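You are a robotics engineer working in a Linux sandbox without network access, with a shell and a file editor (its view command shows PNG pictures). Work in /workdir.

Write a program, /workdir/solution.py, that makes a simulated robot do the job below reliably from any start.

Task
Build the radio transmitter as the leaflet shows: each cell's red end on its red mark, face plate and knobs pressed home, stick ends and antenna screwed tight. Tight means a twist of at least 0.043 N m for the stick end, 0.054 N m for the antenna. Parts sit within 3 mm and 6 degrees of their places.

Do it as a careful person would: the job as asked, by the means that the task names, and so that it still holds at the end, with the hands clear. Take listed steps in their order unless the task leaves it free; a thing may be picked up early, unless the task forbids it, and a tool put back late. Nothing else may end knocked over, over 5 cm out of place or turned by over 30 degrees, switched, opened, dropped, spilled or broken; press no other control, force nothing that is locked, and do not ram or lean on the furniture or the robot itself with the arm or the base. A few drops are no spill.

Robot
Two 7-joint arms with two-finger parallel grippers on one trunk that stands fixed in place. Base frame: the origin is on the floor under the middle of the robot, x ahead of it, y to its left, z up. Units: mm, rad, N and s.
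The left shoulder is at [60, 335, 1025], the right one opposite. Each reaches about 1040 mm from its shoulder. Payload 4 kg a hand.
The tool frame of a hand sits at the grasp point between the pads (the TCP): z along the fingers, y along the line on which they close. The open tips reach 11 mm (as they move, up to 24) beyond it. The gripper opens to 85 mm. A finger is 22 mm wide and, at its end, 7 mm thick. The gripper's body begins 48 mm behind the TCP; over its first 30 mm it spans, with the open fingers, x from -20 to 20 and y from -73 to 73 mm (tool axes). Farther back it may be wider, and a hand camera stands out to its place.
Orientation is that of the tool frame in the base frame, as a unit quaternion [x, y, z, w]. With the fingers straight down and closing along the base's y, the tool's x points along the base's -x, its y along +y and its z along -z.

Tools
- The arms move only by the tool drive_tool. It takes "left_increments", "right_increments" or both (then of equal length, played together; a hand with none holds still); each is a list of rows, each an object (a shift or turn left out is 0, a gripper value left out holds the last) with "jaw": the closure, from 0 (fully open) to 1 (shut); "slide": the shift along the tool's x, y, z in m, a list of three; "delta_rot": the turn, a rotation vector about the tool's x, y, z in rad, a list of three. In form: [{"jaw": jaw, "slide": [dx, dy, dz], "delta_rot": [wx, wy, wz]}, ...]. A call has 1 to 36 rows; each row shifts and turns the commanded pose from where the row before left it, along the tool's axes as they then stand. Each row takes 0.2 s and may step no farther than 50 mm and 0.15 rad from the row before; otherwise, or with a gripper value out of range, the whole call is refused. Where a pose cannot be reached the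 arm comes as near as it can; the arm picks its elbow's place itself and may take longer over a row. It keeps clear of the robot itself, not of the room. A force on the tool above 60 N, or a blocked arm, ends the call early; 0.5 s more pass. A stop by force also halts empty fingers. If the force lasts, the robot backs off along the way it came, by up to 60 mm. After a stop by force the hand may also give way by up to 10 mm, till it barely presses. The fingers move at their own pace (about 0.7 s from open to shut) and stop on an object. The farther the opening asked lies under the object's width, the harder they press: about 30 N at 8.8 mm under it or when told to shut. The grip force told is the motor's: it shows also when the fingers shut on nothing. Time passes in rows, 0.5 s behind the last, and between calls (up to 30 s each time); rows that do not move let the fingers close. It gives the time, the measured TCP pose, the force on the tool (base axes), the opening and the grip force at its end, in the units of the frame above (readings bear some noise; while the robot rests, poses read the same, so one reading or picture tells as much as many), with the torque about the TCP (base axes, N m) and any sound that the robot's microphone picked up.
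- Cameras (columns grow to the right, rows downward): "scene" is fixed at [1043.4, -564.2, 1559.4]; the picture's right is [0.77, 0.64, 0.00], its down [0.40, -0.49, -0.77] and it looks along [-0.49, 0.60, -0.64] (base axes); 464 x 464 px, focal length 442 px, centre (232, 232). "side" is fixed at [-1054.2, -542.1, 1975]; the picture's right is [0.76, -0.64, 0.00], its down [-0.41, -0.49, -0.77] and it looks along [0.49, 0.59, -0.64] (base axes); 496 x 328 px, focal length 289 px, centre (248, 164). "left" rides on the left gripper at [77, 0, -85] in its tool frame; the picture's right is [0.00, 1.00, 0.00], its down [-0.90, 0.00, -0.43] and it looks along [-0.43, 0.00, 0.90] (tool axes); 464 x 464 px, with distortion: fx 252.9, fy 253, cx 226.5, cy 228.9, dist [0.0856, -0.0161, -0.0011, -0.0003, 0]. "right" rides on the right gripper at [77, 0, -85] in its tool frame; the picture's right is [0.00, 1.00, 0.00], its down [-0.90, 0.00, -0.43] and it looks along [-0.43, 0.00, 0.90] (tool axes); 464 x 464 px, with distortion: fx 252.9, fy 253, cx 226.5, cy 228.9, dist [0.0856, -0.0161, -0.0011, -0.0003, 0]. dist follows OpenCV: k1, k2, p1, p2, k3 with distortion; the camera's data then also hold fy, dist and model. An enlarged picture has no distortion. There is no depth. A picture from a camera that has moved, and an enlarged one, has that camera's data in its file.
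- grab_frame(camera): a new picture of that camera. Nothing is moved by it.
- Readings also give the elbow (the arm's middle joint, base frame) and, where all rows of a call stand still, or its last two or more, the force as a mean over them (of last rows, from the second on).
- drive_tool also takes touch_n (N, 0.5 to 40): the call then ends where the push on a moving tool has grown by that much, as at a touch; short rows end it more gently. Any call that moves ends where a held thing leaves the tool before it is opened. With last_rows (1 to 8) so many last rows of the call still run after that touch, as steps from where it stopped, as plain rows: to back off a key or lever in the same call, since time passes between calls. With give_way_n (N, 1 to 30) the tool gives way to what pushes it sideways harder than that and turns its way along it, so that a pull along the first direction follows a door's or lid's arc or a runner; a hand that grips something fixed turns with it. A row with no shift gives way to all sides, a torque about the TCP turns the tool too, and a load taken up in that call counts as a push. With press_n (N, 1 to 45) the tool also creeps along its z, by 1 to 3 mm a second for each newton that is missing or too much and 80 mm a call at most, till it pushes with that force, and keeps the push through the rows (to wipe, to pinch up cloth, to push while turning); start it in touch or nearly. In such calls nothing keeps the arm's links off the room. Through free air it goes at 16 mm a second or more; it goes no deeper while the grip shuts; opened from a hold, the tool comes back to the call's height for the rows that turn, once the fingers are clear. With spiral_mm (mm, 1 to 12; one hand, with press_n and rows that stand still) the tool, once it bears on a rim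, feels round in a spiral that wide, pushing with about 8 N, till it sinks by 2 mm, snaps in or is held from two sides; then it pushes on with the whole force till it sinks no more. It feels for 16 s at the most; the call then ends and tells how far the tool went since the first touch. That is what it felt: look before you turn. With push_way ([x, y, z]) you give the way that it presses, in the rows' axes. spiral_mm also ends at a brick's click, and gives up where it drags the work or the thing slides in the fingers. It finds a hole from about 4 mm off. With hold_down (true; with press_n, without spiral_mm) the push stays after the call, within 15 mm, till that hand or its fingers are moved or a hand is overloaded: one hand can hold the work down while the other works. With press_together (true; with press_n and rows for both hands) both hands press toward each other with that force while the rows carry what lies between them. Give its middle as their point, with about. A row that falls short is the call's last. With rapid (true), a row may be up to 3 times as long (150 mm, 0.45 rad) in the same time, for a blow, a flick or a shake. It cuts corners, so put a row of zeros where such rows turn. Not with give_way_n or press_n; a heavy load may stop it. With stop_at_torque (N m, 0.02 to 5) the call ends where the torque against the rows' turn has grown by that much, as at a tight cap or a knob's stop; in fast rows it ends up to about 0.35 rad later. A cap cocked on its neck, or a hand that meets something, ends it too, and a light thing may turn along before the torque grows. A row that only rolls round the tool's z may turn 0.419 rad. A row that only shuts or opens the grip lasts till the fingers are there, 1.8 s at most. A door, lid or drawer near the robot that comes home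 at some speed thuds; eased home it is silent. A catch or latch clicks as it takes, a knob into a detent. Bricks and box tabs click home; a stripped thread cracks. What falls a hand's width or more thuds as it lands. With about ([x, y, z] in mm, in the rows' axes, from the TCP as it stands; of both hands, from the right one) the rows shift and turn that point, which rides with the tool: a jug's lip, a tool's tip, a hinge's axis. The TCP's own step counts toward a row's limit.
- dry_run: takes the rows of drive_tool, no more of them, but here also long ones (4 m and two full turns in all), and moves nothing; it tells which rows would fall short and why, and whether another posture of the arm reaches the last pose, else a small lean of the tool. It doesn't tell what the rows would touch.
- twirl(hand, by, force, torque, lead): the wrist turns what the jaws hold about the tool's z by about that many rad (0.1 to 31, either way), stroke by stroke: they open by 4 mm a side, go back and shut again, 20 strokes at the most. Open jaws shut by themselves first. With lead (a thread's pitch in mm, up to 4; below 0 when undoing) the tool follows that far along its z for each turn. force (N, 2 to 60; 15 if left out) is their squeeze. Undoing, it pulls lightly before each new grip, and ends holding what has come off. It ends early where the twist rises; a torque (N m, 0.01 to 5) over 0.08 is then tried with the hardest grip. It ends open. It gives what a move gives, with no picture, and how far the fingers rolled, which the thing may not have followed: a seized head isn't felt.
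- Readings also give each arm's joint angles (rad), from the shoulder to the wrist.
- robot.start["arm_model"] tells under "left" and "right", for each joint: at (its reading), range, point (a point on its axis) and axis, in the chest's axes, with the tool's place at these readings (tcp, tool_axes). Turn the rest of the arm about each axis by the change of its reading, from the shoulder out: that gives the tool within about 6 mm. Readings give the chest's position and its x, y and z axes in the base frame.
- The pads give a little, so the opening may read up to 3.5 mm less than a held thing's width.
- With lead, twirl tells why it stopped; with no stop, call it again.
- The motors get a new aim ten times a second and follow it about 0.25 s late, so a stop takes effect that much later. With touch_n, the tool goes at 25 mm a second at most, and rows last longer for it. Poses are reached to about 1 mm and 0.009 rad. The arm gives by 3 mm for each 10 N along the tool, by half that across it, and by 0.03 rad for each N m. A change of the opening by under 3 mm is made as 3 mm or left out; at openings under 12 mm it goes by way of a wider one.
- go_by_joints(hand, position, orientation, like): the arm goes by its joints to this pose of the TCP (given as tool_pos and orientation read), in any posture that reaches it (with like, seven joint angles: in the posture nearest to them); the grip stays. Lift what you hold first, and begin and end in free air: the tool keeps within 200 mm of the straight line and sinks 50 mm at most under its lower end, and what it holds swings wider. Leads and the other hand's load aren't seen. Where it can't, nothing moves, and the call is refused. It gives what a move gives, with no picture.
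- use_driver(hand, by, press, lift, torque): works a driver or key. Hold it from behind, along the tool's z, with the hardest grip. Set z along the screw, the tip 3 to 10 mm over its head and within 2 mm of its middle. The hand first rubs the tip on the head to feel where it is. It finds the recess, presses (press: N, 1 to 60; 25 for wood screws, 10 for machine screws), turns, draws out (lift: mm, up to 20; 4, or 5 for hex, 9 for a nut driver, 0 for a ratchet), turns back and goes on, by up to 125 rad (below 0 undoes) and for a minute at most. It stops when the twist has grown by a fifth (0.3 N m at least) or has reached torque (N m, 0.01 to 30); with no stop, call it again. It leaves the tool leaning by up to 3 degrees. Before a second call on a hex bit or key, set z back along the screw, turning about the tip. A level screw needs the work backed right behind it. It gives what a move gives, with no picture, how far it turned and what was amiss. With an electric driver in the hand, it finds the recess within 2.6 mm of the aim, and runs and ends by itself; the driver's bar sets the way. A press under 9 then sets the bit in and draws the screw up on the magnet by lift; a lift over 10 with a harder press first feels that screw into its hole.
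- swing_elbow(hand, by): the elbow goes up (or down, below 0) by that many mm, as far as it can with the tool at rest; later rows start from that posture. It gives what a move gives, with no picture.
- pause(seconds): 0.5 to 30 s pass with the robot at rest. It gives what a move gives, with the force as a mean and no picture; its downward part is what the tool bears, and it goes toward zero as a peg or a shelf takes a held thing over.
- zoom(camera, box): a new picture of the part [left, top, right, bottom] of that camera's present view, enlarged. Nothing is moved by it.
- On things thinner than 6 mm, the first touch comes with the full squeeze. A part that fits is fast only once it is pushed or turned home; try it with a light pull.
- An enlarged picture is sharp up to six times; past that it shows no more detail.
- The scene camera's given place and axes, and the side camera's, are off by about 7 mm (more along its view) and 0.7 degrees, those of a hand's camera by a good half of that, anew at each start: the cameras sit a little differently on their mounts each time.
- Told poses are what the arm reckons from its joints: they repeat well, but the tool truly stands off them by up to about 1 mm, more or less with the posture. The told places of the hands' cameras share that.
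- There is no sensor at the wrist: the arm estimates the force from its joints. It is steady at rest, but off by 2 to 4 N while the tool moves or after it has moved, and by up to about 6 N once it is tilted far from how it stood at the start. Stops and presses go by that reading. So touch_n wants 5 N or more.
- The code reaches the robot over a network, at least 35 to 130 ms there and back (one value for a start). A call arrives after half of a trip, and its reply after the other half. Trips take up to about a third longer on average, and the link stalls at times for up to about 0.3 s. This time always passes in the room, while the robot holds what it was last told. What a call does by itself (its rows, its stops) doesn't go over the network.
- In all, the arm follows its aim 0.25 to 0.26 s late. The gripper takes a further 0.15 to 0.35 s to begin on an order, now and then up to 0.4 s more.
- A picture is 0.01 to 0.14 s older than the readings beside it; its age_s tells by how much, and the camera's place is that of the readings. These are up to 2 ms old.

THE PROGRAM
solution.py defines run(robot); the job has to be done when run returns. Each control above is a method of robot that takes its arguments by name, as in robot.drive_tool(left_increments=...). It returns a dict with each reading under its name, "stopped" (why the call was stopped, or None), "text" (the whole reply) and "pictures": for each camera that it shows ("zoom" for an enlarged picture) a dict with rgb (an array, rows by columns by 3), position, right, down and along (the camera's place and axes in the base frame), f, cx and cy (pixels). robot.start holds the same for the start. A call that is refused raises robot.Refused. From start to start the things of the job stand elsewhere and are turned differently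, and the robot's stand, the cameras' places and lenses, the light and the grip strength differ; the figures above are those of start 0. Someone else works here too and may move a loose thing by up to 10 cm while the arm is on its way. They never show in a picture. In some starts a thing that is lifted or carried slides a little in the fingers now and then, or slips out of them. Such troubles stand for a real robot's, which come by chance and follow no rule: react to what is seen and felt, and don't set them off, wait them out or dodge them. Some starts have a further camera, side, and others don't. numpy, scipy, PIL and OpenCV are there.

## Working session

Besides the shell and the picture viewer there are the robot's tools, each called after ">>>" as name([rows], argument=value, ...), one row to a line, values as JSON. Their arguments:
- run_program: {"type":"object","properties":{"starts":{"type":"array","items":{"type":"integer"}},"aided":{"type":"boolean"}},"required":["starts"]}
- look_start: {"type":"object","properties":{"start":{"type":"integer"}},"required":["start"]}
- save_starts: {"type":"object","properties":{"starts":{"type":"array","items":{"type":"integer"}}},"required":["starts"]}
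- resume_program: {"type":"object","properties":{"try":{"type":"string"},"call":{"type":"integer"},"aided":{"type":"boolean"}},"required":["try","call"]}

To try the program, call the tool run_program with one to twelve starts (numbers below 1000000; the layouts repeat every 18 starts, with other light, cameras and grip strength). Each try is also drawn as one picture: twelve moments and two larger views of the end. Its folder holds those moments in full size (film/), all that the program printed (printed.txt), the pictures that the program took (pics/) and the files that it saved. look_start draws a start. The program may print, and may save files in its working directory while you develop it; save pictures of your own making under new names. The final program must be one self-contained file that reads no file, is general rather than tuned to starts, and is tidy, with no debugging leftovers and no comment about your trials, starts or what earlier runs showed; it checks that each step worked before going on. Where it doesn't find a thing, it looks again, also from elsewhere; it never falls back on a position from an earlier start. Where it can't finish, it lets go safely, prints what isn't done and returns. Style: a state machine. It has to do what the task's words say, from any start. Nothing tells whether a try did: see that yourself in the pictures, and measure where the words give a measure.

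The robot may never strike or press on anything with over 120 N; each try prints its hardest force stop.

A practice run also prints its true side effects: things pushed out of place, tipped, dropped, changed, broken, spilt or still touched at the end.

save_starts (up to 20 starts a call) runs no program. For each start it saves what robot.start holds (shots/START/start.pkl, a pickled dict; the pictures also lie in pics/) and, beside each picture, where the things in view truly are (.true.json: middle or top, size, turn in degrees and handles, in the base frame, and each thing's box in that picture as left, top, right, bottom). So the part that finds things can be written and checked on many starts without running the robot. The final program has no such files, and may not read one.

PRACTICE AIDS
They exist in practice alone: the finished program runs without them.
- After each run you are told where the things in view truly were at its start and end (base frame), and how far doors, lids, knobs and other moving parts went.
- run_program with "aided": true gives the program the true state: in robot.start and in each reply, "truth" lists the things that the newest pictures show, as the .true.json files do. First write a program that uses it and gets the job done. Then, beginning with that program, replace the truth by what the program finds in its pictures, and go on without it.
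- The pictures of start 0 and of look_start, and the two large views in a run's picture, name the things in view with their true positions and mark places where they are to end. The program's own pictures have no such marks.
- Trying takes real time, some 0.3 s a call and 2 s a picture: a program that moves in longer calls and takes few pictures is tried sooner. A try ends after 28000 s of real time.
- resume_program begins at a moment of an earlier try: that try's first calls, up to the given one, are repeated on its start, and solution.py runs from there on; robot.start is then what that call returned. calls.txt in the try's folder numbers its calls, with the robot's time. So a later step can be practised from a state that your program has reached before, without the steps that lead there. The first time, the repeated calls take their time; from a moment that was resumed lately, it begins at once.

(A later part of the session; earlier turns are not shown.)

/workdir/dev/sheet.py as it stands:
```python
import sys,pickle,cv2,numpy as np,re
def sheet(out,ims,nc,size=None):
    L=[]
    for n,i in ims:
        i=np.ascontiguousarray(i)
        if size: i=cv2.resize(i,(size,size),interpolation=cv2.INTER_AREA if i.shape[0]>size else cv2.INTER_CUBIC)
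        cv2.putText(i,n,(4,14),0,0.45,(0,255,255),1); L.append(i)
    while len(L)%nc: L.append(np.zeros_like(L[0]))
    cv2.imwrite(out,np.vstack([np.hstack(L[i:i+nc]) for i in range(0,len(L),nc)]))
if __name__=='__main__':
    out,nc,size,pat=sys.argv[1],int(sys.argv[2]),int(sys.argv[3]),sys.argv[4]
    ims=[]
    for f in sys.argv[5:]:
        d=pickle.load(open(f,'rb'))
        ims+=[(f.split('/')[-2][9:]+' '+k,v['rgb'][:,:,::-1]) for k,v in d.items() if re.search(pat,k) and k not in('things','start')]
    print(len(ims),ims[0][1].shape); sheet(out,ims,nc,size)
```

```bash
cd /workdir && cat src/g_crew.py; cat dev/wrap.py; cat dev/seg.sh
```

```text
# ---------------------------------------------------------------- getting about and looking

OPEN = 85.0
LADEN_HEIGHT, EMPTY_HEIGHT, JUMP_HEIGHT = 60, 100, 190
FACING_DOWN = spin(Y, -25) @ spin(Z, 180) @ FLIPPED
# roll, heading and lean of the tool, and the camera's distance
CASE_VIEWS = [(180, 0, 25, 270), (90, -20, 25, 300), (10, 0, 12, 300), (260, -20, 25, 300)]


def slanted(degrees, count=8):
    """Downward directions that lean by this much to all sides."""
    return unit(ring(np.tan(np.radians(degrees)), -1, count))


class Crew:
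    """Both arms at the bench: one works while the other rests."""

    def __init__(self, robot):
        self.arms = [Arm(robot, side) for side in ('left', 'right')]
        self.bench = self.busy = None
        self.load = self.hold = None  # the thing in the busy hand, and its pose in the tool's frame

    def bulk(self, *widths):
        """Points on the hand at these openings, and on its load."""
        points = [part(width) for width in widths for part in (finger_points, hand_points)]
        return np.vstack(points + ([moved(self.hold, self.load.kind.skin)] if self.load else []))

    def roof(self):
        """The heights that a hand has to stay over on its way."""
        things = [thing for thing in self.bench.things if thing is not self.load]
        return np.maximum(widened(self.bench.heights(things), 12), UNKNOWN) + 8

    def over(self, heights, pose, points):
        return shift(0, 0, max(-self.bench.clearance(heights, pose, points), 0)) @ pose

    def travel(self, arm, goal, width=None):
        """Takes the hand up, across and down to the goal; on the way it opens to this width."""
        if self.busy not in (arm, None):
            self.withdraw()
        self.busy = arm
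        width = width or arm.width
        roof, points = self.roof(), self.bulk(arm.width, width)
        cruise = 0 if norm((goal - arm.aim)[:3, 3]) < 110 else LADEN_HEIGHT if self.load else EMPTY_HEIGHT
        opening = [width] * bool(abs(width - arm.width) > 1.5)
        for extra in range(0, 151, 25):
            heights = np.maximum(roof + extra, cruise)
            start, end = (arm.drawn_in(self.over(heights, pose, points)) for pose in (arm.aim, goal))
            path = arm.glide(start, end)
            if path is None:
                break
            if self.bench.clearance(roof, np.array(path), points).min() > -4:
                arm.follow(line(arm.aim, start) + opening + path + line(end, goal))
                return
        heights = np.full(GRID, JUMP_HEIGHT)
        start, end = (arm.drawn_in(self.over(heights, pose, np.zeros((1, 3)))) for pose in (arm.aim, goal))
        arm.follow(line(arm.aim, start) + opening)
        try:
            arm.jump(end)
        except Setback:
            arm.jump(arm.drawn_in(frame(arm.rest[:3, :3], (start[:3, 3] + end[:3, 3]) / 2 + 30 * Z)))
            arm.jump(end)
        arm.go(goal)

    def stand_off(self, arm, tool, distance):
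        """Takes the open hand to where it looks at what it would hold at this tool pose."""
        self.travel(arm, arm.drawn_in(self.over(self.roof(), tool @ shift(0, 0, -distance), self.bulk(OPEN))), OPEN)

    def put_down(self):
        """Lowers the load, if there is one, till it rests on something, and lets it go."""
        if self.load:
            self.load = None
            self.busy.go(shift(0, 0, -200) @ self.busy.aim, 4, touch_n=6)
            self.busy.grip(self.busy.width + 10)

    def withdraw(self):
        if self.busy and self.bench:
            self.travel(self.busy, self.busy.rest, OPEN)

    def viewpoint(self, point, directions, distance, arms=None):
        """The arm and the tool pose that see the point best along one of these directions, or None."""
        heights = self.bench.heights([thing for thing in self.bench.things if norm(thing.middle - point) > 12])
        rays = point - np.arange(14, 140, 4.0)[:, None] * unit(directions)[:, None]
        hidden = self.bench.clearance(heights, np.eye(4), rays) < 0
        roof, points, best = self.roof(), self.bulk(OPEN), (np.inf, None)
        for arm, (direction, blocked) in product(arms or self.arms, zip(directions, hidden)):
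            tools = arm.viewpoints(point, direction, distance)
            costs = arm.strain(tools) + 0.3 * abs(arm.chain.posture(tools)[0][:, 4:] - arm.joints[4:]).sum(1) \
                + np.where(self.bench.clearance(roof, tools, points) < 0, np.inf, 0) + (arm is not self.busy) + 5 * blocked
            if costs.min() < best[0]:
                best = (costs.min(), (arm, tools[costs.argmin()]))
        return best[1]

    def look(self, point, directions, size, distance=240, arms=None):
        """An enlarged picture of the point along one of these directions, or None if no hand gets there."""
        found = self.viewpoint(point, directions, distance, arms)
        if found is None:
            return None
        self.travel(*found, OPEN)
        return self.busy.picture(point, size)

    def overview(self, spot):
        """A picture of all that lies round this spot of the board."""
        goal = shift(at(self.bench.board, [*spot, 200])) @ FACING_DOWN
        arm = min(self.arms, key=lambda arm: arm.strain(goal) + (arm is not self.busy))
        self.travel(arm, arm.drawn_in(goal), OPEN)
        return arm.picture()

    def calibrate(self):
        """Finds the case, and where each camera truly sits on its hand; gives the pictures of the case."""
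        for arm in self.arms:
            arm.jump(arm.rest)
        self.bench = self.busy = None
        cases, views = [], []
        for arm in self.arms:
            goal = shift(560, 200 * arm.outward, 950) @ FACING_DOWN
            self.travel(arm, goal) if self.bench else arm.fly(goal)
            self.busy, fingers = arm, []
            for width, size in ((14, 70), (OPEN, 135)):
                arm.grip(width)
                fingers.append(arm.picture(arm.pose[:3, 3], size))
            fit_mount(arm, fingers)
            self.bench = self.bench or Bench(self.find_case(arm))
            views = self.case_views(arm)
            cases.append(fit_mount_and_case(arm, fingers, views, self.bench.case))
        self.bench = Bench(blend(*cases, 0.5))
        for arm, case in zip(self.arms, cases):
            arm.correct((self.bench.case - case)[:3, 3])
        return views

    def find_case(self, arm):
        for x, y in product((600, 520, 680), (40, 200, -120)):
            arm.fly(arm.drawn_in(shift(x, y * arm.outward, 960) @ FACING_DOWN))
            view = arm.picture()
            score, pose = max((search(view, FRAMES, height) for height in range(704, 801, 8)), key=lambda found: found[0])
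            if score > FOUND:
                return pose
        raise Setback('the case is not to be seen')

    def case_views(self, arm):
        middle, views = at(self.bench.case, [0, 0, 18]), []
        for roll, heading, lean, distance in CASE_VIEWS:
            turn = spin(Z, arm.outward * heading) @ spin(Y, -lean) @ spin(Z, arm.outward * (roll - heading)) @ FLIPPED
            goal = shift(middle - at(turn @ arm.mount @ spin(X, 8), distance * Z)) @ turn
            if np.isfinite(arm.chain.strain(goal)):
                self.travel(arm, goal)
                views.append(arm.picture(middle, 250))
        return views


def finger_sights(fingers, mount):
    return [(view, finger_patches(min(view.width, OPEN)), lambda x: inv(mount(x)), lambda _, points: True)
            for view in fingers]


def fit_mount(arm, fingers):
    """Corrects the camera's place on the hand till the fingers are where the pictures show them."""
    across = np.arange(-14, 15)
    tools = scatter(inv(arm.told_mount), across, across, np.arange(-18, 19, 1.5), [-1, 0, 1])
    scores = sum(agreement(view, patches, tools, 0.5) for view, patches, _, _ in finger_sights(fingers, None))
    guess = inv(tools[scores.argmax()])
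    x, support = align(finger_sights(fingers, lambda x: nudge(x) @ guess), [3, 3, 3, 0.4, 0.4, 0.4], (1.5, 1.2, 1, 0.7, 0.5))
    arm.mount = nudge(x) @ guess
    if support < 0.4:
        raise Setback(f'the {arm.side} camera does not show its fingers')


def fit_mount_and_case(arm, fingers, views, guess):
    """Turns the camera about the fingers till all its pictures agree on one pose of the case, and gives that."""
    if len(views) < 2:
        raise Setback(f'the {arm.side} camera does not get round the case')
    across, first = np.arange(-10, 11), arm.mount
    cases = scatter(guess, across, across, [-8, -4, 0, 4, 8], [-2, -1, 0, 1, 2])
    guess = cases[agreement(views[0], FRAMES, inv(views[0].camera) @ cases, 0.8).argmax()]

    def mount(x):
        return about([11, 0, 5], nudge(x[:6])) @ first

    def case(x):
        return guess @ nudge([*x[6:9], 0, 0, x[9]])

    sights = [(view, CASE, lambda x, tool=view.tool: inv(tool @ mount(x)) @ case(x), View.shows) for view in views]
    x, support = align(finger_sights(fingers, mount) + sights, [0.03] * 3 + [1, 1, 1, 5, 5, 5, 2], (4, 3, 3, 2, 1.5, 1, 0.7))
    if support < 0.5:
        raise Setback(f'the {arm.side} camera does not show the case')
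    arm.mount = mount(x)
    wood = moved(case(x), corners(range(-150, 111, 10), (-104, -100, 100, 104), [0]))
    arm.balance = np.float32(WOOD / np.nanmedian(np.vstack([view.colours(wood) for view in views]), axis=0))
    return case(x)


def red_ends(views, case):
    """For each cell's bay, to which side along the case's y its red mark lies."""
    def redness(bay, side):
        mark = moved(case, corners(range(-6, 7, 2), range(-4, 5, 2), [10]) + [bay[0], bay[1] + 27 * side, 0])
        red, green, _ = np.nanmean(np.vstack([view.colours(mark) for view in views]), axis=0)
        return red / green

    return [max((-1, 1), key=lambda side: redness(bay, side)) for bay in BAYS]




# ================= dev only
import pickle, time, traceback
np.set_printoptions(precision=1, suppress=True, linewidth=220)
class Dev:
    log=None; time=0; truth=[]; hook=None; calls=0; replay=False
def L(*a):
    print(*a, file=Dev.log, flush=True)
def D(p): return '%s y%.1f t%.1f'%(p[:3,3],np.degrees(np.arctan2(p[1,0],p[0,0])),angle_between(p[:3,2],Z))
def TR(kind,point):
    c=[t for t in Dev.truth or [] if kind.name in t['name']]
    if not c: return ''
    t=min(c,key=lambda t:norm(t['centre']-point)); return 'TRUE d%s y%.0f t%.0f'%(point-t['centre'],t['yaw'],t['tilt'])
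class Recorder:
    def __init__(s,robot):
        s.r=robot; s.Refused=robot.Refused; s.start=robot.start; s.f=None if Dev.replay else open('rec.pkl','wb')
        if s.f: pickle.dump(dict(robot.start),s.f)
    def __getattr__(s,name):
        def call(**kw):
            Dev.calls+=1
            try: r=getattr(s.r,name)(**kw)
            except s.Refused as e:
                if s.f: pickle.dump((name,str(e)),s.f); s.f.flush()
                raise
            if s.f:
                q=dict(r); q['pictures']={k:dict(p,rgb=cv2.imencode('.png',p['rgb'])[1]) for k,p in (r.get('pictures') or {}).items()}
                pickle.dump((name,q),s.f); s.f.flush()
            Dev.time=r.get('time',Dev.time)
            if r.get('truth'): Dev.truth=r['truth']
            Dev.last=r
            return r
        return call
def wrap(owner,name,after):
    f=owner[name] if isinstance(owner,dict) else getattr(owner,name)
    def g(*a,**k):
        r=f(*a,**k); after(r,*a,**k); return r
    if isinstance(owner,dict): owner[name]=g
    else: setattr(owner,name,g)
def state_logger(name):
    f=getattr(Job,name)
    def g(s):
        L('%s #%d t%.0f %s'%(name.upper(),Dev.calls,Dev.time,s.step.kind.name if s.step.kind else ''))
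        try: return f(s)
        except Setback as e: L('  SETBACK',e); raise
        except Exception as e: L('  ERROR',traceback.format_exc()); raise
    setattr(Job,name,g)
for _s in State:
    if _s is not State.DONE: state_logger(_s.name.lower())
_follow=Arm.follow
def follow(s,steps,**o):
    goal=([p for p in steps if np.ndim(p)] or [s.aim])[-1]; h=s.heard
    try: return _follow(s,steps,**o)
    finally:
        r=Dev.last; ex=[l for l in r['text'].split('\n') if l and not l.startswith(('left_','right_','time','chest','left joints','right joints'))]
        L('    .%s n%d %s e%s a%.1f F%s w%.1f %s %s'%(s.side[0],len(steps),s.pose[:3,3],(s.pose-goal)[:3,3],np.degrees(norm(turn_of(inv(goal)@s.pose))),np.array(r.get(s.side+'_ft_force')),s.width,' '.join('%s=%s'%(k[:5],v) for k,v in o.items() if k!='push_way'),' | '.join(e[:70] if 'commanded pose now' in e else e[:200] for e in ex)))
Arm.follow=follow
wrap(Arm,'jump',lambda r,s,*g:L('    .%s JUMP %s'%(s.side[0],s.pose[:3,3])))
G=globals()
def after_fit(r,views,outlines,pose,spread,*a,depth=2,**k):
    import sys
    who=sys._getframe(depth).f_code.co_name
    if who in('pick','locate_case','seated','attempt','flute_pattern','find_plate'):
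        c=np.vstack([o.points for o in outlines]).mean(0); kind=[q for q in SMALL_KINDS+(PLATE,) if q.outlines is outlines]
        L('   fit %s %s sup %.2f d%s r%s'%(who,kind[0].name if kind else 'case',r[1],at(r[0],c)-at(pose,c),np.degrees(turn_of(r[0]@inv(pose)))),TR(kind[0],at(r[0],kind[0].middle)) if kind else '')
        if Dev.hook: Dev.hook(who,views,outlines,r[0],k.get('shows',View.shows),r[1])
wrap(G,'fit',after_fit)
wrap(G,'refit',lambda r,view,outlines,pose,spread,shows:after_fit(r,[view],outlines,pose,spread,shows=shows,depth=3))
def after_ways(r,s,views,kind,*a):
    kind=getattr(kind,'kind',kind)
    L('   ways',kind.name,len(views),' ; '.join('%.2f %s'%(sc,D(shift(t.middle)@frame(t.pose[:3,:3],0))) for sc,t in r),TR(kind,r[0][1].middle))
    if Dev.hook: Dev.hook('ways',views,kind.outlines,r[0][1].pose,View.shows,r[0][0])
wrap(Bench,'weigh',after_ways)
wrap(G,'next_move',lambda m,*a:L('   move %s %s w%d gap%.1f c%.1f seat=%s lean %.0f>%.0f take%s put%s'%(m.thing.kind.name,m.arm.side,m.width,m.gap,m.cost,m.to_seat,angle_between(m.take[:3,2],-Z),angle_between(m.put[:3,2],-Z),m.take[:3,3],m.put[:3,3])))
wrap(G,'fit_mount_and_case',lambda r,arm,f,v,g:L('   mount',arm.side,len(v),(inv(arm.told_mount)@arm.mount)[:3,3],np.degrees(turn_of(inv(arm.told_mount)@arm.mount)),'case',D(r),'bal',1/arm.balance))
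wrap(Planner,'margins',lambda r,s,tools,*a:np.ndim(tools)==2 and L('   margins rise %.1f room %.1f'%r))
wrap(G,'red_ends',lambda r,*a:L('   red',r))
def after_pattern(r,*a):
    L('   pattern corr %.2f peak %d'%(r@getattr(Dev,'pat',r),round(abs(np.fft.rfft(r,2000))[20:].argmax()*2*np.pi/2000/(1.8/99)+20*2*np.pi/2000/(1.8/99)))); Dev.pat=r
wrap(G,'flute_pattern',after_pattern)
_run=run
def run(robot):
    Dev.log=Dev.log or open('log.txt','w'); t0=time.time()
    try: _run(Recorder(robot))
    finally: L('END t%.0f calls %d real %.0f cpu %.0f'%(Dev.time,Dev.calls,time.time()-t0,time.process_time()))
#!/bin/sh
# seg.sh RUN FROMCALL TOCALL [full] : condensed log between two call numbers
awk -v lo=$2 -v hi=$3 '/^[A-Z_]+ #/{c=substr($2,2)+0} c>=lo&&c<=hi' /workdir/runs/$1/log.txt | grep -vE '^(CHOOSE|PLAN|RECOVER)|JUMP|margins' | awk '/fit attempt/{n++; if(n>1) next} !/fit attempt/{n=0} {print}' | if [ -z "$4" ]; then grep -vE '^    \.[lr] n[0-9]+ .* w[0-9.]+ +$'; else cat; fi | sed -E 's/ +/ /g; s/\[ /[/g; s/the (left|right) tool went since the first touch//; s/stopped in row ([0-9]+) \((left|right) hand\): (.{22}).*/STOP\1 \3/' | cut -c1-${W:-150}
```

```bash
cd /workdir && W=260 dev/seg.sh 024_start66 470 560 | head -90
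```

```text
CARRY #474 t1111 trim knob
 fit attempt trim knob sup 0.87 d[-0.3 0. -0.5] r[-0.1 0.2 -0. ] TRUE d[-0.5 0.4 -0.5] y-46 t0
 fit locate_case face plate sup 0.76 d[0.7 -0.6 0. ] r[-0. -0. 0.3] TRUE d[-0.2 0.3 -0.7] y-90 t0
INSERT #477 t1117 trim knob
 .r n10 [750.2 5. 824.9] e[0. 0.3 7. ] a0.1 F[-1.6 -0.3 0.5] w16.0 touch=6 STOP9 the force on the tool 
 .r n5 [750.3 5.2 818.4] e[0.1 0.2 -6.5] a0.4 F[-4.2 -0.8 7.5] w16.0 press=8 
 .r n5 [751.1 5.4 815.4] e[0.8 0.2 -3. ] a0.8 F[-11.9 -5.7 23. ] w16.0 press=27 heard: snap
CHECK #487 t1130 trim knob
 fit seated trim knob sup 0.99 d[0.1 0.4 0.6] r[-0.3 0. 0. ] TRUE d[-0.3 1. 0.7] y-48 t0
INSPECT #489 t1133 trim knob
 ways trim knob 2 0.84 [558.2 265.7 747.9] y2.8 t0.0 TRUE d[0.2 0.7 -0.1] y-2 t90
 ways trim knob 2 0.84 [556.9 265.9 747.9] y1.5 t0.0 TRUE d[-1.1 0.9 -0.1] y-2 t90
 move trim knob left w16 gap5.0 c6.5 seat=True lean 26>26 take[559. 256.7 769.2] put[750.4 -114.8 818.1]
PICK #494 t1143 trim knob
 fit pick trim knob sup 0.82 d[-1.4 -1.2 0.1] r[0. -0. -4.] TRUE d[-1.2 -0.5 0. ] y-2 t90
 .l n8 [557.1 255.9 769.2] e[0. 0.4 -0.2] a0.1 F[-0.1 -1.3 0.8] w25.6 touch=7 
CARRY #500 t1163 trim knob
 fit attempt trim knob sup 0.70 d[-0.3 0. -0.2] r[1.8 5.1 0. ] TRUE d[-1.1 2.4 -0.7] y-111 t89
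 fit locate_case face plate sup 0.73 d[-0.2 1.4 0.1] r[-0. -0. -0.1] TRUE d[-0.4 1.8 -0.6] y-90 t0
 fit attempt trim knob sup 0.65 d[0.1 0. -0.4] r[-0.2 -0.3 -0. ] TRUE d[-1.4 2.8 -2. ] y-125 t84
 fit locate_case face plate sup 0.78 d[-0.3 0.1 -0. ] r[0. -0. 0.1] TRUE d[-0.8 1.9 -0.6] y-90 t0
INSERT #505 t1170 trim knob
 .l n10 [749.3 -113.6 826.3] e[0.4 -0.6 8.9] a0.2 F[0.5 -3. 0.3] w16.0 touch=6 STOP7 the force on the tool 
 .l n5 [749.4 -113.6 826.3] e[0.1 -0. 0. ] a0.5 F[-1.3 -3.3 7.1] w16.0 press=8 
 .l n5 [743.1 -124. 819.7] e[-6.3 -10.4 -6.6] a0.8 F[0. -4.5 -1.7] w15.6 press=12 spira=4 : [-5.9, -10.3, -6.5] | STOP5 it sank and bears agai
 .l n5 [743.1 -124. 819.2] e[0. 0. -0.5] a1.4 F[-13.8 4.6 23.9] w15.6 press=27 
 .l n5 [742.6 -124.2 818.8] e[-0.5 -0.2 -0.4] a1.5 F[-16. 6.7 27.9] w15.6 press=35 
PRESS #518 t1197 trim knob
 .r n12 [761.8 -117.7 825.3] e[0.7 -1.1 0.3] a0.2 F[-0.5 -1.5 1.2] w0.0 touch=6 
 SETBACK the trim knob does not snap in
INSPECT #523 t1214 trim knob
 ways trim knob 2 1.01 [752.1 -127.6 796.7] y-110.0 t0.0 TRUE d[0.1 1.4 0.7] y-110 t90
 move trim knob right w16 gap5.0 c1.9 seat=True lean 26>26 take[748.9 -136. 818. ] put[749.5 -114.6 818.2]
PICK #527 t1220 trim knob
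 fit pick trim knob sup 0.86 d[0.2 -0.2 0. ] r[0. 0. -4.2] TRUE d[0.3 1.3 0.7] y-110 t90
 .r n8 [748.3 -136.3 817.3] e[-0.2 -0.4 -0.7] a0.4 F[-0.6 0.5 0.1] w25.6 touch=7 
CARRY #533 t1231 trim knob
 fit attempt trim knob sup 0.69 d[-0.1 -0.1 -0.1] r[-0.6 -4.5 -0. ] TRUE d[-0.9 0.5 0. ] y170 t90
 fit locate_case face plate sup 0.69 d[0.4 -1.3 0.2] r[-0. 0. -0.] TRUE d[-0.4 0.6 -0.5] y-90 t0
 fit attempt trim knob sup 0.67 d[-0.1 0.1 -0.3] r[-0.3 -2. 0. ] TRUE d[-1.1 0.8 0.8] y170 t90
 fit locate_case face plate sup 0.71 d[0.2 -0.2 0.2] r[-0. 0. 0.] TRUE d[-0.2 0.4 -0.3] y-90 t0
INSERT #538 t1237 trim knob
 .r n10 [751.9 -115.8 828.7] e[-0.4 0.4 10. ] a0.4 F[-0.5 0.7 1.3] w17.2 touch=6 STOP7 the force on the tool 
 .r n5 [752.2 -115.9 828.7] e[0.3 -0.1 0. ] a0.3 F[-4. -0.5 8.3] w17.2 press=8 
 .r n5 [744.6 -121.7 827.9] e[-7.6 -5.8 -0.8] a2.1 F[1.1 -2.4 7.5] w17.2 press=12 spira=4 : [-7.6, -5.8, -1.1]
 SETBACK the trim knob does not go in
 .r n5 [748.9 -136.2 828.7] e[0.4 -0.3 0.7] a0.2 F[1.3 0.2 0.8] w17.2 touch=7 
 .r n8 [748.7 -136.2 817.2] e[0.2 -0.3 0.2] a0.2 F[1.1 1. 0.8] w17.2 touch=5 
INSPECT #553 t1268 trim knob
 ways trim knob 2 0.95 [753.1 -126.4 796.9] y-111.3 t0.0 TRUE d[0.1 1.6 0.9] y-115 t90
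 move trim knob right w16 gap5.0 c2.2 seat=True lean 13>13 take[750.8 -130.4 819.8] put[754.4 -116.8 820.1]
PICK #557 t1274 trim knob
 fit pick trim knob sup 0.81 d[-1.5 -3.6 0. ] r[-0.1 -0. 1. ] TRUE d[-1.4 -1.9 0.9] y-115 t90
 .r n7 [749.3 -133.4 819.6] e[-0.1 0.6 -0.2] a0.2 F[0.9 0.6 -1.1] w26.4 touch=7 
```

```bash
cd /workdir && cat dev/replay.py dev/lib.py && python dev/replay.py 024_start66 'ways|pick|attempt' 488 506
```

```text
import sys,pickle,glob,os,re,io
sys.path.insert(0,'/workdir/dev')
from sheet import sheet
class Done(BaseException): pass
class Fake:
    class Refused(Exception): pass
    def __init__(s,run,upto=1e9):
        s.f=open(run+'/rec.pkl','rb'); s.start=pickle.load(s.f); s.n=0; s.upto=upto
    def __getattr__(s,name):
        def call(**kw):
            s.n+=1
            try: n,r=pickle.load(s.f)
            except EOFError: raise Done('end')
            if n!=name or s.n>s.upto: raise Done('diverged at %d: %s vs %s'%(s.n,name,n))
            if isinstance(r,str): raise s.Refused(r)
            r['pictures']={k:dict(p,rgb=cv2.imdecode(p['rgb'],1)) for k,p in r['pictures'].items()}
            return r
        return call
def show(v,outlines=(),pose=None,shows=None,k=1.5):
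    im=cv2.resize(np.ascontiguousarray((255*(v.rgb/255)**0.8).astype(np.uint8)[:,:,::-1]),None,fx=k,fy=k,interpolation=cv2.INTER_CUBIC)
    if outlines:
        for _,P,px,n in trace(v,outlines,inv(v.camera)@pose,shows or View.shows):
            for p in px: cv2.circle(im,tuple(((p+0.5)*k*16-8).astype(int).tolist()),18,(0,255,255),-1,cv2.LINE_AA,4)
    return im
def load_program(run,current):
    fs=sorted(glob.glob('/workdir/src/*.py'))+['/workdir/dev/wrap.py'] if current else [run+'/solution.py']
    for f in fs: exec(compile(open(f).read(),f,'exec'),globals())
def replay(run_dir,upto=1e9,log=None):
    Dev.replay=True; Dev.log=log or io.StringIO(); Dev.calls=0
    try: globals()['run'](Fake(run_dir,upto))
    except Done as e: print(e)
if __name__=='__main__':
    # replay.py RUN pattern lo hi [cur] : overlay sheet of the fits between two calls
    rd=glob.glob('/workdir/runs/'+sys.argv[1])[0]; pat,lo,hi=sys.argv[2],int(sys.argv[3]),int(sys.argv[4])
    load_program(rd,len(sys.argv)>5); ims={}
    def hook(who,views,outlines,pose,shows,sup):
        if re.search(pat,who) and lo<=Dev.calls<=hi:
            for i,v in enumerate(views):
                key=(who,id(v.rgb) if who=='ways' else Dev.calls,i,id(outlines))
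                if key not in ims or who=='ways' or sup>ims[key][2]: ims[key]=('%d %s %.2f'%(Dev.calls,who,sup),show(v,outlines,pose,shows),sup,v)
    Dev.hook=hook; replay(rd,hi,open('/workdir/v/replay.txt','w'))
    ims=[v[:2] for v in ims.values()]; n=len(ims); nc=2 if n<=4 else 3 if n<=9 else 4 if n<=16 else 5 if n<=25 else 6
    print(n); sheet('/workdir/v/a.png',ims,min(nc,n),min(696,1500//nc))
import glob,pickle,types,sys
for f in sorted(glob.glob('/workdir/src/*.py')): exec(compile(open(f).read(),f,'exec'),globals())
sys.path.insert(0,'/workdir/dev')
from sheet import sheet
np.set_printoptions(precision=2, suppress=True, linewidth=220)
KINDS={k.name:k for k in SMALL_KINDS+(PLATE,)}
def unpack(d):
    v=View.__new__(View); v.arm=types.SimpleNamespace(mount=d['mount'],balance=d['balance'],side=d['side'])
    v.rgb=cv2.imdecode(d['rgb'],1).astype(np.float32); v.tool,v.f,v.centre,v.width=d['tool'],d['f'],d['centre'],d['width']; v.maps,v.hands={},{}
    return v
def entries(pat='023*'):
    for f in sorted(glob.glob('/workdir/bench/h2_%s.pkl'%pat)):
        for e in pickle.load(open(f,'rb')):
            e['run']=f.split('start')[1][:-4]; yield e
def bench_of(e):
    b=Bench(e['board']); b.case=e['case']; load=None
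    for n,p,fit_,held in e['things']:
        t=Thing(KINDS[n],p,fit_); b.things.append(t)
        if held: load=t
    return b,load
def truth(e,name,near=None):
    c=[t for t in e['truth'] if name in t['name']]
    return c and (c[0] if near is None else min(c,key=lambda t:norm(t['centre']-near)))
def show(v,outlines=(),pose=None,shows=None,k=1.5):
    im=cv2.resize(np.ascontiguousarray((255*(v.rgb/255)**0.8).astype(np.uint8)[:,:,::-1]),None,fx=k,fy=k,interpolation=cv2.INTER_CUBIC)
    if outlines:
        for _,P,px,n in trace(v,outlines,inv(v.camera)@pose,shows or View.shows):
            for p in px: cv2.circle(im,tuple(((p+0.5)*k*16-8).astype(int).tolist()),18,(0,255,255),-1,cv2.LINE_AA,4)
    return im
diverged at 507: drive_tool vs drive_tool
5
```

View /workdir/v/a.png

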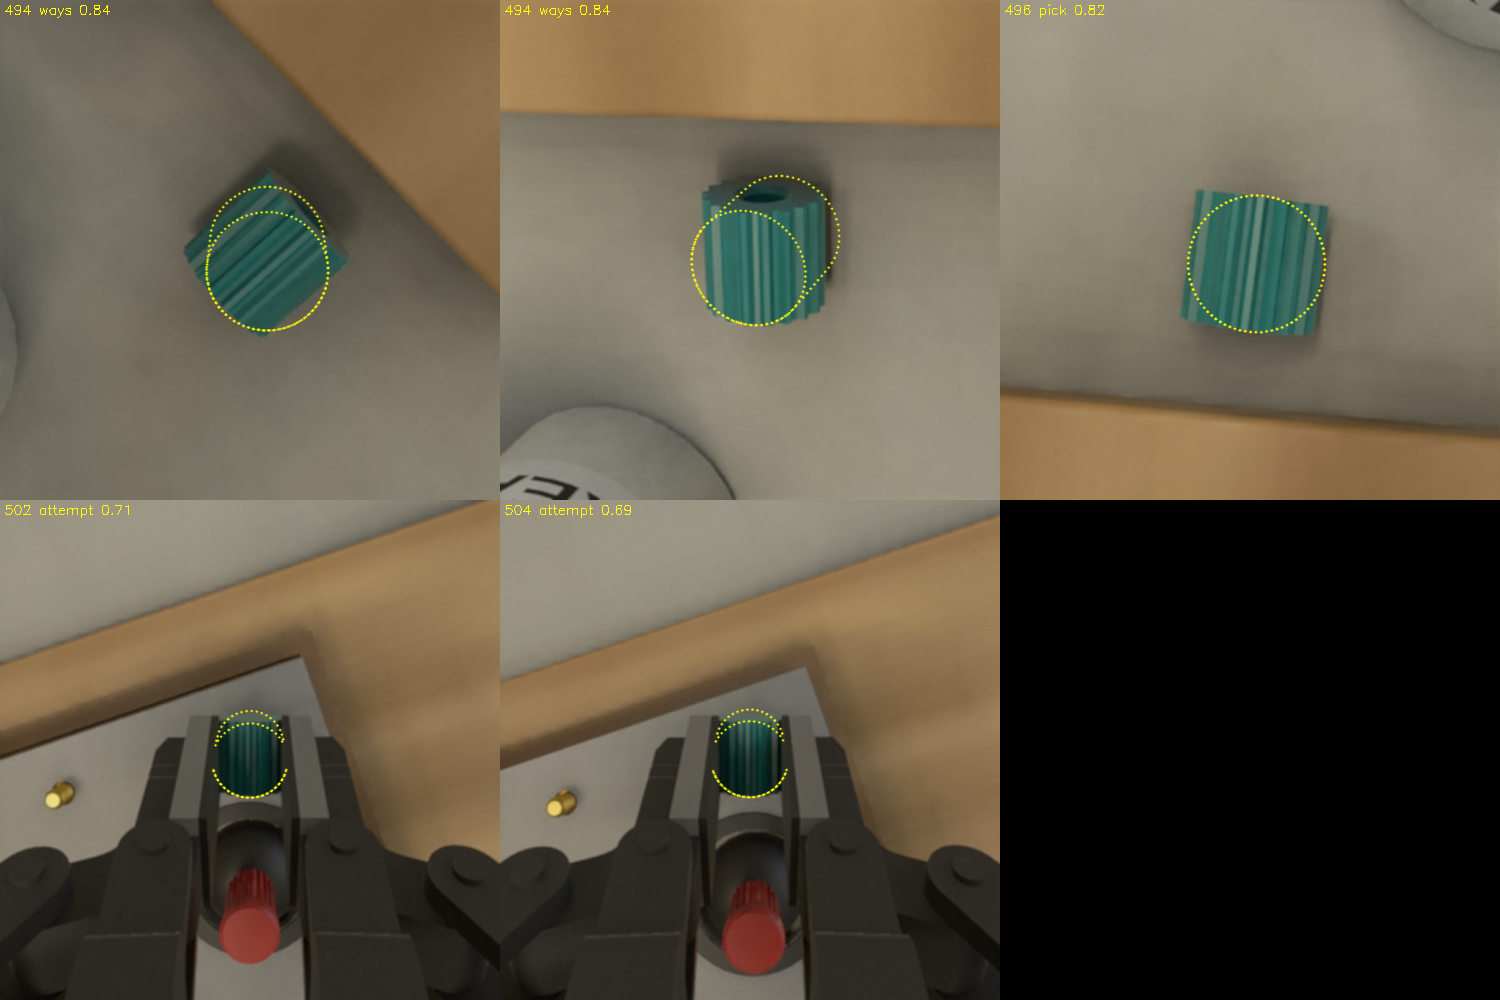

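```bash
cd /workdir && cat dev/h3.py; ls bench | head -80; ls dev
```

```text
# harvest the inspect views (last weigh of each inspect) and the pick views
import sys,pickle,glob,types
exec(open('/workdir/dev/replay.py').read().split("if __name__")[0])
rd='/workdir/runs/'+sys.argv[1]
load_program(rd,False)
out=[]
def pack(view):
    a=view.arm
    return dict(rgb=cv2.imencode('.png',view.rgb.astype(np.uint8))[1],tool=view.tool,f=view.f,centre=view.centre,width=view.width,mount=a.mount,balance=a.balance,side=a.side)
_w=Bench.weigh
def weigh(s,views,thing,floor):
    r=_w(s,views,thing,floor)
    if len(views)>1:
        e=dict(who='inspect',views=[pack(v) for v in views],kind=thing.kind.name,start=thing.pose.copy(),res=[(a,t.pose.copy()) for a,t in r],case=s.case.copy(),board=s.board.copy(),things=[(t.kind.name,t.pose.copy(),t.fitted,False) for t in s.things],truth=Dev.truth,call=Dev.calls)
        if out and out[-1]['call']==e['call']: out.pop()
        out.append(e)
    return r
Bench.weigh=weigh
try: replay(rd)
except SystemError: pass
pickle.dump(out,open('/workdir/bench/h2_i%s.pkl'%sys.argv[1],'wb')); print(sys.argv[1],len(out))
020_start0.pkl
022_start1.pkl
022_start10.pkl
022_start11.pkl
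022_start12.pkl
022_start2.pkl
022_start3.pkl
022_start4.pkl
022_start5.pkl
022_start6.pkl
022_start7.pkl
022_start8.pkl
022_start9.pkl
h2_023_start41.pkl
h2_023_start42.pkl
h2_023_start43.pkl
h2_023_start44.pkl
h2_023_start45.pkl
h2_023_start46.pkl
h2_023_start47.pkl
h2_023_start48.pkl
h2_023_start49.pkl
h2_023_start51.pkl
h2_023_start52.pkl
h2_023_start53.pkl
h2_i023_start41.pkl
h2_i023_start42.pkl
h2_i023_start43.pkl
h2_i023_start44.pkl
h2_i023_start45.pkl
h2_i023_start46.pkl
h2_i023_start47.pkl
h2_i023_start48.pkl
h2_i023_start49.pkl
h2_i023_start51.pkl
h2_i023_start52.pkl
h2_i023_start53.pkl
__pycache__
ba1.py
ba2.py
base.py
bm.py
brief.sh
build.sh
collect.py
dv.py
ed.py
edit1.py
edit2.py
ex.py
geo1.py
geo2.py
geo3.py
h.py
h2.py
h3.py
harvest.py
kin.py
lib.py
limit.py
mont.py
p1.pkl
p_case.pkl
p_case2.pkl
poses.pkl
rep.py
replay.py
seg.sh
sheet.py
t1.py
t10.py
t11.py
t12.py
t13.py
t14.py
t15.py
t16.py
t17.py
t18.py
t19.py
t2.py
t20.py
t21.py
t22.py
t3.py
t30.py
t31.py
t32.py
t33.py
t34.py
t4.py
t5.py
t6.py
t7.py
t8.py
t9.py
tr.py
wrap.py
x_press.py
xarm.py
```

```bash
cd /workdir && (for s in 66 69 58 65 54 56; do python dev/h3.py 024_start$s; done > v/h3a.txt 2>&1 &) ; (for s in 55 57 68 71 62 61; do python dev/h3.py 024_start$s; done > v/h3b.txt 2>&1 &); grep -n -B0 'SETBACK' runs/024_start69/log.txt; grep -nE '^[A-Z_]+ #' runs/024_start69/log.txt | awk -F: '{print $1":"$2}' | grep -E 'stick end' | head -60 | tr '\n' ';'
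```

```text
219:  SETBACK the right arm stopped in row 7 (right hand): the held thing left the tool; the commanded pose is now the measured one
--
222:  SETBACK the cell is not where it was
--
454:  SETBACK the stick end does not sit in the fingers as it should
--
457:  SETBACK the stick end is not where it was
--
567:  SETBACK the left arm stopped in row 5 (left hand): the held thing left the tool; the commanded pose is now the measured one
--
570:  SETBACK the stick end is not where it was
--
605:  SETBACK the fingers did not close on the stick end
--
626:  SETBACK the fingers did not close on the stick end
391:INSPECT #314 t525 stick end;395:PLAN #318 t530 stick end;397:PICK #318 t530 stick end;404:CARRY #324 t547 stick end;409:SET_DOWN #327 t551 stick end;414:INSPECT #331 t557 stick end;419:PLAN #335 t562 stick end;421:PICK #335 t562 stick end;430:CARRY #343 t582 stick end;455:RECOVER #349 t597 stick end;458:RECOVER #350 t598 stick end;459:CHOOSE #350 t598 stick end;460:SURVEY #350 t598 stick end;478:CHOOSE #374 t626 stick end;479:INSPECT #374 t626 stick end;484:PLAN #379 t636 stick end;486:PICK #379 t636 stick end;493:CARRY #385 t652 stick end;498:SET_DOWN #388 t657 stick end;503:INSPECT #392 t663 stick end;510:PLAN #398 t673 stick end;512:PICK #398 t673 stick end;520:CARRY #405 t691 stick end;543:SET_DOWN #408 t694 stick end;548:INSPECT #412 t699 stick end;555:PLAN #418 t709 stick end;557:PICK #418 t709 stick end;565:CARRY #425 t726 stick end;568:RECOVER #426 t728 stick end;571:RECOVER #427 t728 stick end;572:CHOOSE #427 t728 stick end;573:SURVEY #427 t728 stick end;586:CHOOSE #443 t741 stick end;587:INSPECT #443 t741 stick end;594:PLAN #449 t756 stick end;596:PICK #449 t756 stick end;606:RECOVER #457 t775 stick end;607:CHOOSE #457 t775 stick end;608:INSPECT #457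 t775 stick end;615:PLAN #464 t792 stick end;617:PICK #464 t792 stick end;
```

```bash
cd /workdir && W=200 dev/seg.sh 024_start69 314 480 | grep -v 'fit locate_case' | head -120
```

```text
INSPECT #314 t525 stick end
 ways stick end 2 1.14 [594.9 158.2 759. ] y-0.2 t87.0 TRUE d[0.9 -0.8 -0. ] y127 t87
 move stick end left w25 gap5.0 c9.1 seat=False lean 3>3 take[590.7 162.8 779.4] put[652.8 231.7 779.4]
PICK #318 t530 stick end
 fit pick stick end sup 0.99 d[-0.4 -0.1 0.2] r[0. -0. 0.3] TRUE d[0.5 -0.9 0.1] y127 t87
 .l n7 [590.5 163.1 779.8] e[0.2 0.4 0.2] a0.2 F[0.5 -0.8 0.5] w35.6 touch=7 
CARRY #324 t547 stick end
 fit attempt stick end sup 0.95 d[-1.6 -0.7 -0.9] r[-0.3 0.7 0.1] TRUE d[1.5 -0.6 -0.3] y-146 t87
SET_DOWN #327 t551 stick end
 .l n5 [653.6 232.6 790.9] e[-0.3 0.4 0.5] a0.2 F[1.3 -1.3 0.3] w24.9 touch=7 
 .l n8 [654.2 233.1 790.6] e[0.3 0.9 11.2] a0.3 F[0.8 0.1 -0.4] w24.9 touch=5 STOP4 the force on the tool 
INSPECT #331 t557 stick end
 ways stick end 2 0.00 [657.9 236.7 769.2] y83.7 t87.0 ; 0.00 [657.9 236.7 769.2] y-96.3 t93.0 TRUE d[-16.1 -9.3 10.2] y37 t85
 ways stick end 2 1.12 [674.9 245.4 759. ] y44.6 t86.9 TRUE d[0.9 -0.6 -0. ] y37 t85
 move stick end left w14 gap5.0 c4.8 seat=True lean 48>39 take[664. 261.1 777.7] put[698.8 90.4 830.7]
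PICK #335 t562 stick end
 fit pick stick end sup 1.00 d[-0.9 1.3 -0.1] r[0. 0. 0.3] TRUE d[0. 0.8 -0.1] y37 t85
 .l n7 [663. 262.5 777.6] e[-0.2 0.1 -0.1] a0.2 F[-1.5 1.4 0.4] w24.4 touch=7 
CARRY #343 t582 stick end
 fit attempt stick end sup 0.00 d[0. 0. 0.] r[-0. 0. -0.] TRUE d[93.9 -153. 83. ] y106 t87
 SETBACK the stick end does not sit in the fingers as it should
 SETBACK the stick end is not where it was
SURVEY #350 t598 stick end
 ways menu knob 1 1.15 [545.6 224.1 759.9] y-3.1 t0.0 TRUE d[0.6 0.1 -0.1] y-111 t0
 ways stick end 1 1.08 [622. 244.3 759. ] y16.3 t87.0 ; 1.00 [622.5 244.4 759. ] y-1.4 t87.0 TRUE d[0. 0.3 0. ] y106 t87
 ways trim knob 1 1.15 [550.6 297.2 760.4] y-1.8 t0.0 TRUE d[0.6 0.2 0.4] y33 t0
 ways trim knob 1 1.03 [516.2 165.3 748.4] y3.3 t0.0 TRUE d[-4.8 -3.7 -11.6] y-61 t0
 ways trim knob 1 1.03 [518.9 169.5 748.4] y6.5 t0.0 TRUE d[-2.1 0.5 -11.6] y-61 t0
 ways stick end 1 1.15 [643.9 -191.1 759. ] y44.7 t87.0 TRUE d[0.9 0.9 -0. ] y180 t87
 ways antenna 1 1.07 [771.8 -220.5 796.1] y1.9 t0.1 TRUE d[-8.2 6.5 0.1] y-90 t0
 ways trim knob 1 1.01 [517.9 179.7 748.1] y-163.5 t90.0 TRUE d[-3.1 10.7 -11.9] y-61 t0
 ways trim knob 1 1.14 [521.7 168.6 760.4] y-11.0 t0.0 TRUE d[0.7 -0.4 0.4] y-61 t0
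INSPECT #374 t626 stick end
 ways stick end 2 1.15 [622.8 244.3 759. ] y-27.1 t86.9 TRUE d[0.8 0.3 -0. ] y106 t87
 move stick end left w14 gap5.0 c8.1 seat=False lean 3>3 take[628.9 246.6 780.1] put[653.2 241.3 780.2]
PICK #379 t636 stick end
 fit pick stick end sup 1.00 d[-0.5 0.6 -0.2] r[0. -0. -0.2] TRUE d[0.4 0.9 -0.2] y106 t87
 .l n7 [629.5 247.5 782.4] e[1. 0.2 2.4] a0.4 F[-0.1 -0.7 5. ] w24.9 touch=7 
CARRY #385 t652 stick end
 fit attempt stick end sup 0.81 d[0.2 -0.1 -0.2] r[1.2 0.7 -0.1] TRUE d[0.3 0.1 0.1] y-156 t86
SET_DOWN #388 t657 stick end
 .l n4 [651.8 242.7 792.7] e[-0.7 0.3 0.5] a0.3 F[-1.3 -0.1 2.9] w14.7 touch=7 
 .l n8 [652.3 242.9 781.7] e[-0.2 0.5 0.5] a0.3 F[-0.6 1.5 4. ] w14.7 touch=5 
INSPECT #392 t663 stick end
 ways stick end 2 0.73 [656.8 235.3 759.1] y169.3 t87.0 ; 0.66 [656.7 235.4 759.1] y81.2 t87.0 TRUE d[0.8 -0.7 -4.9] y-116 t117
 ways stick end 2 1.00 [657.1 235.9 764.1] y-65.7 t116.2 ; 0.99 [657.3 235.7 763.8] y111.0 t64.3 TRUE d[1.1 -0.1 0.1] y-116 t117
 ways stick end 3 0.99 [656.8 236. 762.7] y-70.1 t116.4 TRUE d[0.8 0. -1.3] y-116 t117
 move stick end left w14 gap5.0 c8.6 seat=False lean 26>3 take[652.3 243.7 781.5] put[657.2 234.4 779.7]
PICK #398 t673 stick end
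 fit pick stick end sup 1.00 d[-0.3 0.3 0.6] r[0. 0. 0.1] TRUE d[0.5 0.3 -0.7] y-116 t117
 .l n9 [652.1 244.1 784.9] e[-0. 0.1 2.8] a0.2 F[-0.8 0.1 1.4] w24.4 touch=7 STOP9 the force on the tool 
 .l n2 [652.2 244.2 784.8] e[0.1 0.2 2.7] a0.2 F[-2.9 2.1 5.3] w24.4 touch=7 
CARRY #405 t691 stick end
 fit attempt stick end sup 0.64 d[-0. 0.4 0.9] r[-0.7 -0.4 0.1] TRUE d[0.5 0.1 -0.3] y-151 t89
SET_DOWN #408 t694 stick end
 .l n4 [658. 232.7 791.5] e[-0.1 0.2 1.1] a0.3 F[-1.3 -0.3 3.9] w14.7 touch=7 
 .l n8 [658.3 233.3 789.3] e[0.2 0.8 9.9] a0.2 F[-1. -0.4 1.6] w14.7 touch=5 STOP5 the force on the tool 
INSPECT #412 t699 stick end
 ways stick end 2 0.72 [656.5 235.1 759.1] y68.8 t87.0 ; 0.62 [657.2 235.3 764.3] y-150.3 t90.3 TRUE d[0.5 0.1 -4.9] y-113 t118
 ways stick end 2 1.00 [656.9 235.7 763.9] y-63.1 t116.7 ; 0.99 [657. 235.5 763.6] y116.4 t64.1 TRUE d[0.9 0.7 -0.1] y-113 t118
 ways stick end 3 1.00 [656.7 235.7 763. ] y-60.0 t116.9 TRUE d[0.7 0.7 -1. ] y-113 t118
 move stick end left w14 gap5.0 c8.6 seat=False lean 27>3 take[651.9 243.3 781.7] put[657.2 234.4 779.7]
PICK #418 t709 stick end
 fit pick stick end sup 1.00 d[-0.3 0.2 0.6] r[-0. -0. -0.] TRUE d[0.4 0.9 -0.4] y-113 t118
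 .l n9 [651.8 243.6 785.4] e[0.2 -0. 3.1] a0.3 F[-1.5 0.8 0.9] w25.3 touch=7 STOP9 the force on the tool 
 .l n2 [651.9 243.6 785.4] e[0.3 -0. 3.1] a0.3 F[-3. 1.1 4.4] w25.3 touch=7 
CARRY #425 t726 stick end
 .l n7 [654.7 237.8 809.6] e[-2.7 3.5 3.3] a11.6 F[-1. -0.7 -0.8] w0.0 STOP5 the held thing left th
 SETBACK the left arm STOP5 the held thing left th
 SETBACK the stick end is not where it was
SURVEY #427 t728 stick end
 ways menu knob 1 1.15 [545.8 224. 759.9] y-3.7 t0.0 TRUE d[0.8 -0. -0.1] y-111 t0
 ways stick end 1 1.13 [675.3 236.4 759. ] y178.8 t87.0 ; 1.10 [675.9 236.1 759. ] y126.6 t87.0 TRUE d[1.3 0.4 0. ] y-115 t87
 ways trim knob 1 1.13 [550.8 297.1 760.4] y1.3 t0.0 TRUE d[0.8 0.1 0.4] y33 t0
 ways trim knob 1 1.03 [516.4 165.2 748.4] y4.4 t0.0 TRUE d[-4.6 -3.8 -11.6] y-61 t0
 ways trim knob 1 1.10 [519.1 169.4 748.4] y16.4 t0.0 TRUE d[-1.9 0.4 -11.6] y-61 t0
 ways stick end 1 1.15 [643.9 -191.3 759. ] y38.2 t87.0 TRUE d[0.9 0.7 -0. ] y180 t87
 ways antenna 1 1.07 [771.9 -220.5 796.1] y3.0 t0.1 TRUE d[-8.1 6.5 0.1] y-90 t0
 ways trim knob 1 1.14 [521.3 169.3 760.4] y-10.5 t0.0 TRUE d[0.3 0.3 0.4] y-61 t0
INSPECT #443 t741 stick end
 ways stick end 2 1.07 [675.3 236.3 759. ] y179.1 t87.1 ; 1.05 [675.5 236.3 759. ] y125.1 t87.1 TRUE d[1.3 0.3 0. ] y-115 t87
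 ways stick end 2 1.08 [675.3 236.3 759. ] y-165.7 t87.1 ; 1.05 [675.5 236.3 759. ] y125.1 t87.1 TRUE d[1.3 0.3 -0. ] y-115 t87
 ways stick end 3 1.10 [675.2 236.7 758.8] y-166.0 t87.0 TRUE d[1.2 0.7 -0.2] y-115 t87
 move stick end left w14 gap5.0 c4.3 seat=True lean 48>39 take[658.3 245.6 777.6] put[698.8 90.4 830.7]
PICK #449 t756 stick end
 fit pick stick end sup 1.00 d[-0.8 -0.1 0.2] r[-0. 0. 0.2] TRUE d[0.4 0.7 -0. ] y-115 t87
 .l n8 [656.9 246.1 788.3] e[-0.6 0.6 10.5] a0.4 F[-1.9 2.1 2.1] w24.4 touch=7 STOP8 the force on the tool 
 .l n6 [658.8 247.2 781.3] e[1.3 1.7 3.5] a0.4 F[-1.9 2.4 1.3] w24.4 touch=7 STOP6 the force on the tool 
 SETBACK the fingers did not close on the stick end
INSPECT #457 t775 stick end
 ways stick end 2 1.08 [675.4 236.6 759. ] y-165.6 t87.0 ; 1.05 [675.6 236.5 759. ] y103.1 t87.0 TRUE d[1.4 0.6 -0. ] y-115 t87
 ways stick end 2 1.08 [675.4 236.6 759. ] y-165.7 t87.0 ; 1.05 [675.6 236.5 759. ] y123.2 t87.0 TRUE d[1.4 0.6 -0. ] y-115 t87
 ways stick end 3 1.10 [675.2 236.9 758.8] y-145.1 t87.0 TRUE d[1.2 0.9 -0.2] y-115 t87
 move stick end left w14 gap5.0 c6.8 seat=True lean 48>39 take[658.4 245.9 777.6] put[698.8 90.4 830.7]
PICK #464 t792 stick end
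 fit pick stick end sup 1.00 d[-0.9 -0.1 0.3] r[0. -0. 0.3] TRUE d[0.4 0.9 0.1] y-115 t87
 .l n7 [658.1 247.6 781.6] e[0.6 1.8 3.7] a0.3 F[-0.9 2.4 1.1] w24.0 touch=7 STOP7 the force on the tool 
 .l n3 [657. 245.4 781.6] e[-0.5 -0.4 3.7] a0.2 F[-2. 3.2 2.1] w24.4 touch=7 STOP3 the force on the tool 
 SETBACK the fingers did not close on the stick end
END t815 calls 472 real 1131 cpu 77
```

```bash
cd /workdir && python dev/replay.py 024_start69 'ways|pick' 330 452; cat v/h3a.txt v/h3b.txt
```

```text
carry: the right arm stopped in row 7 (right hand): the held thing left the tool; the commanded pose is now the measured one
recover: the cell is not where it was
carry: the stick end does not sit in the fingers as it should
recover: the stick end is not where it was
carry: the left arm stopped in row 5 (left hand): the held thing left the tool; the commanded pose is now the measured one
recover: the stick end is not where it was
diverged at 453: zoom vs zoom
34
press: the trim knob does not snap in
insert: the trim knob does not go in
press: the trim knob does not snap in
insert: the trim knob does not go in
press: the trim knob does not snap in
press: the trim knob does not snap in
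inspect: the antenna is not where it was
inspect: the antenna is not where it was
024_start66 25
The transmitter is built.
024_start55 13
```

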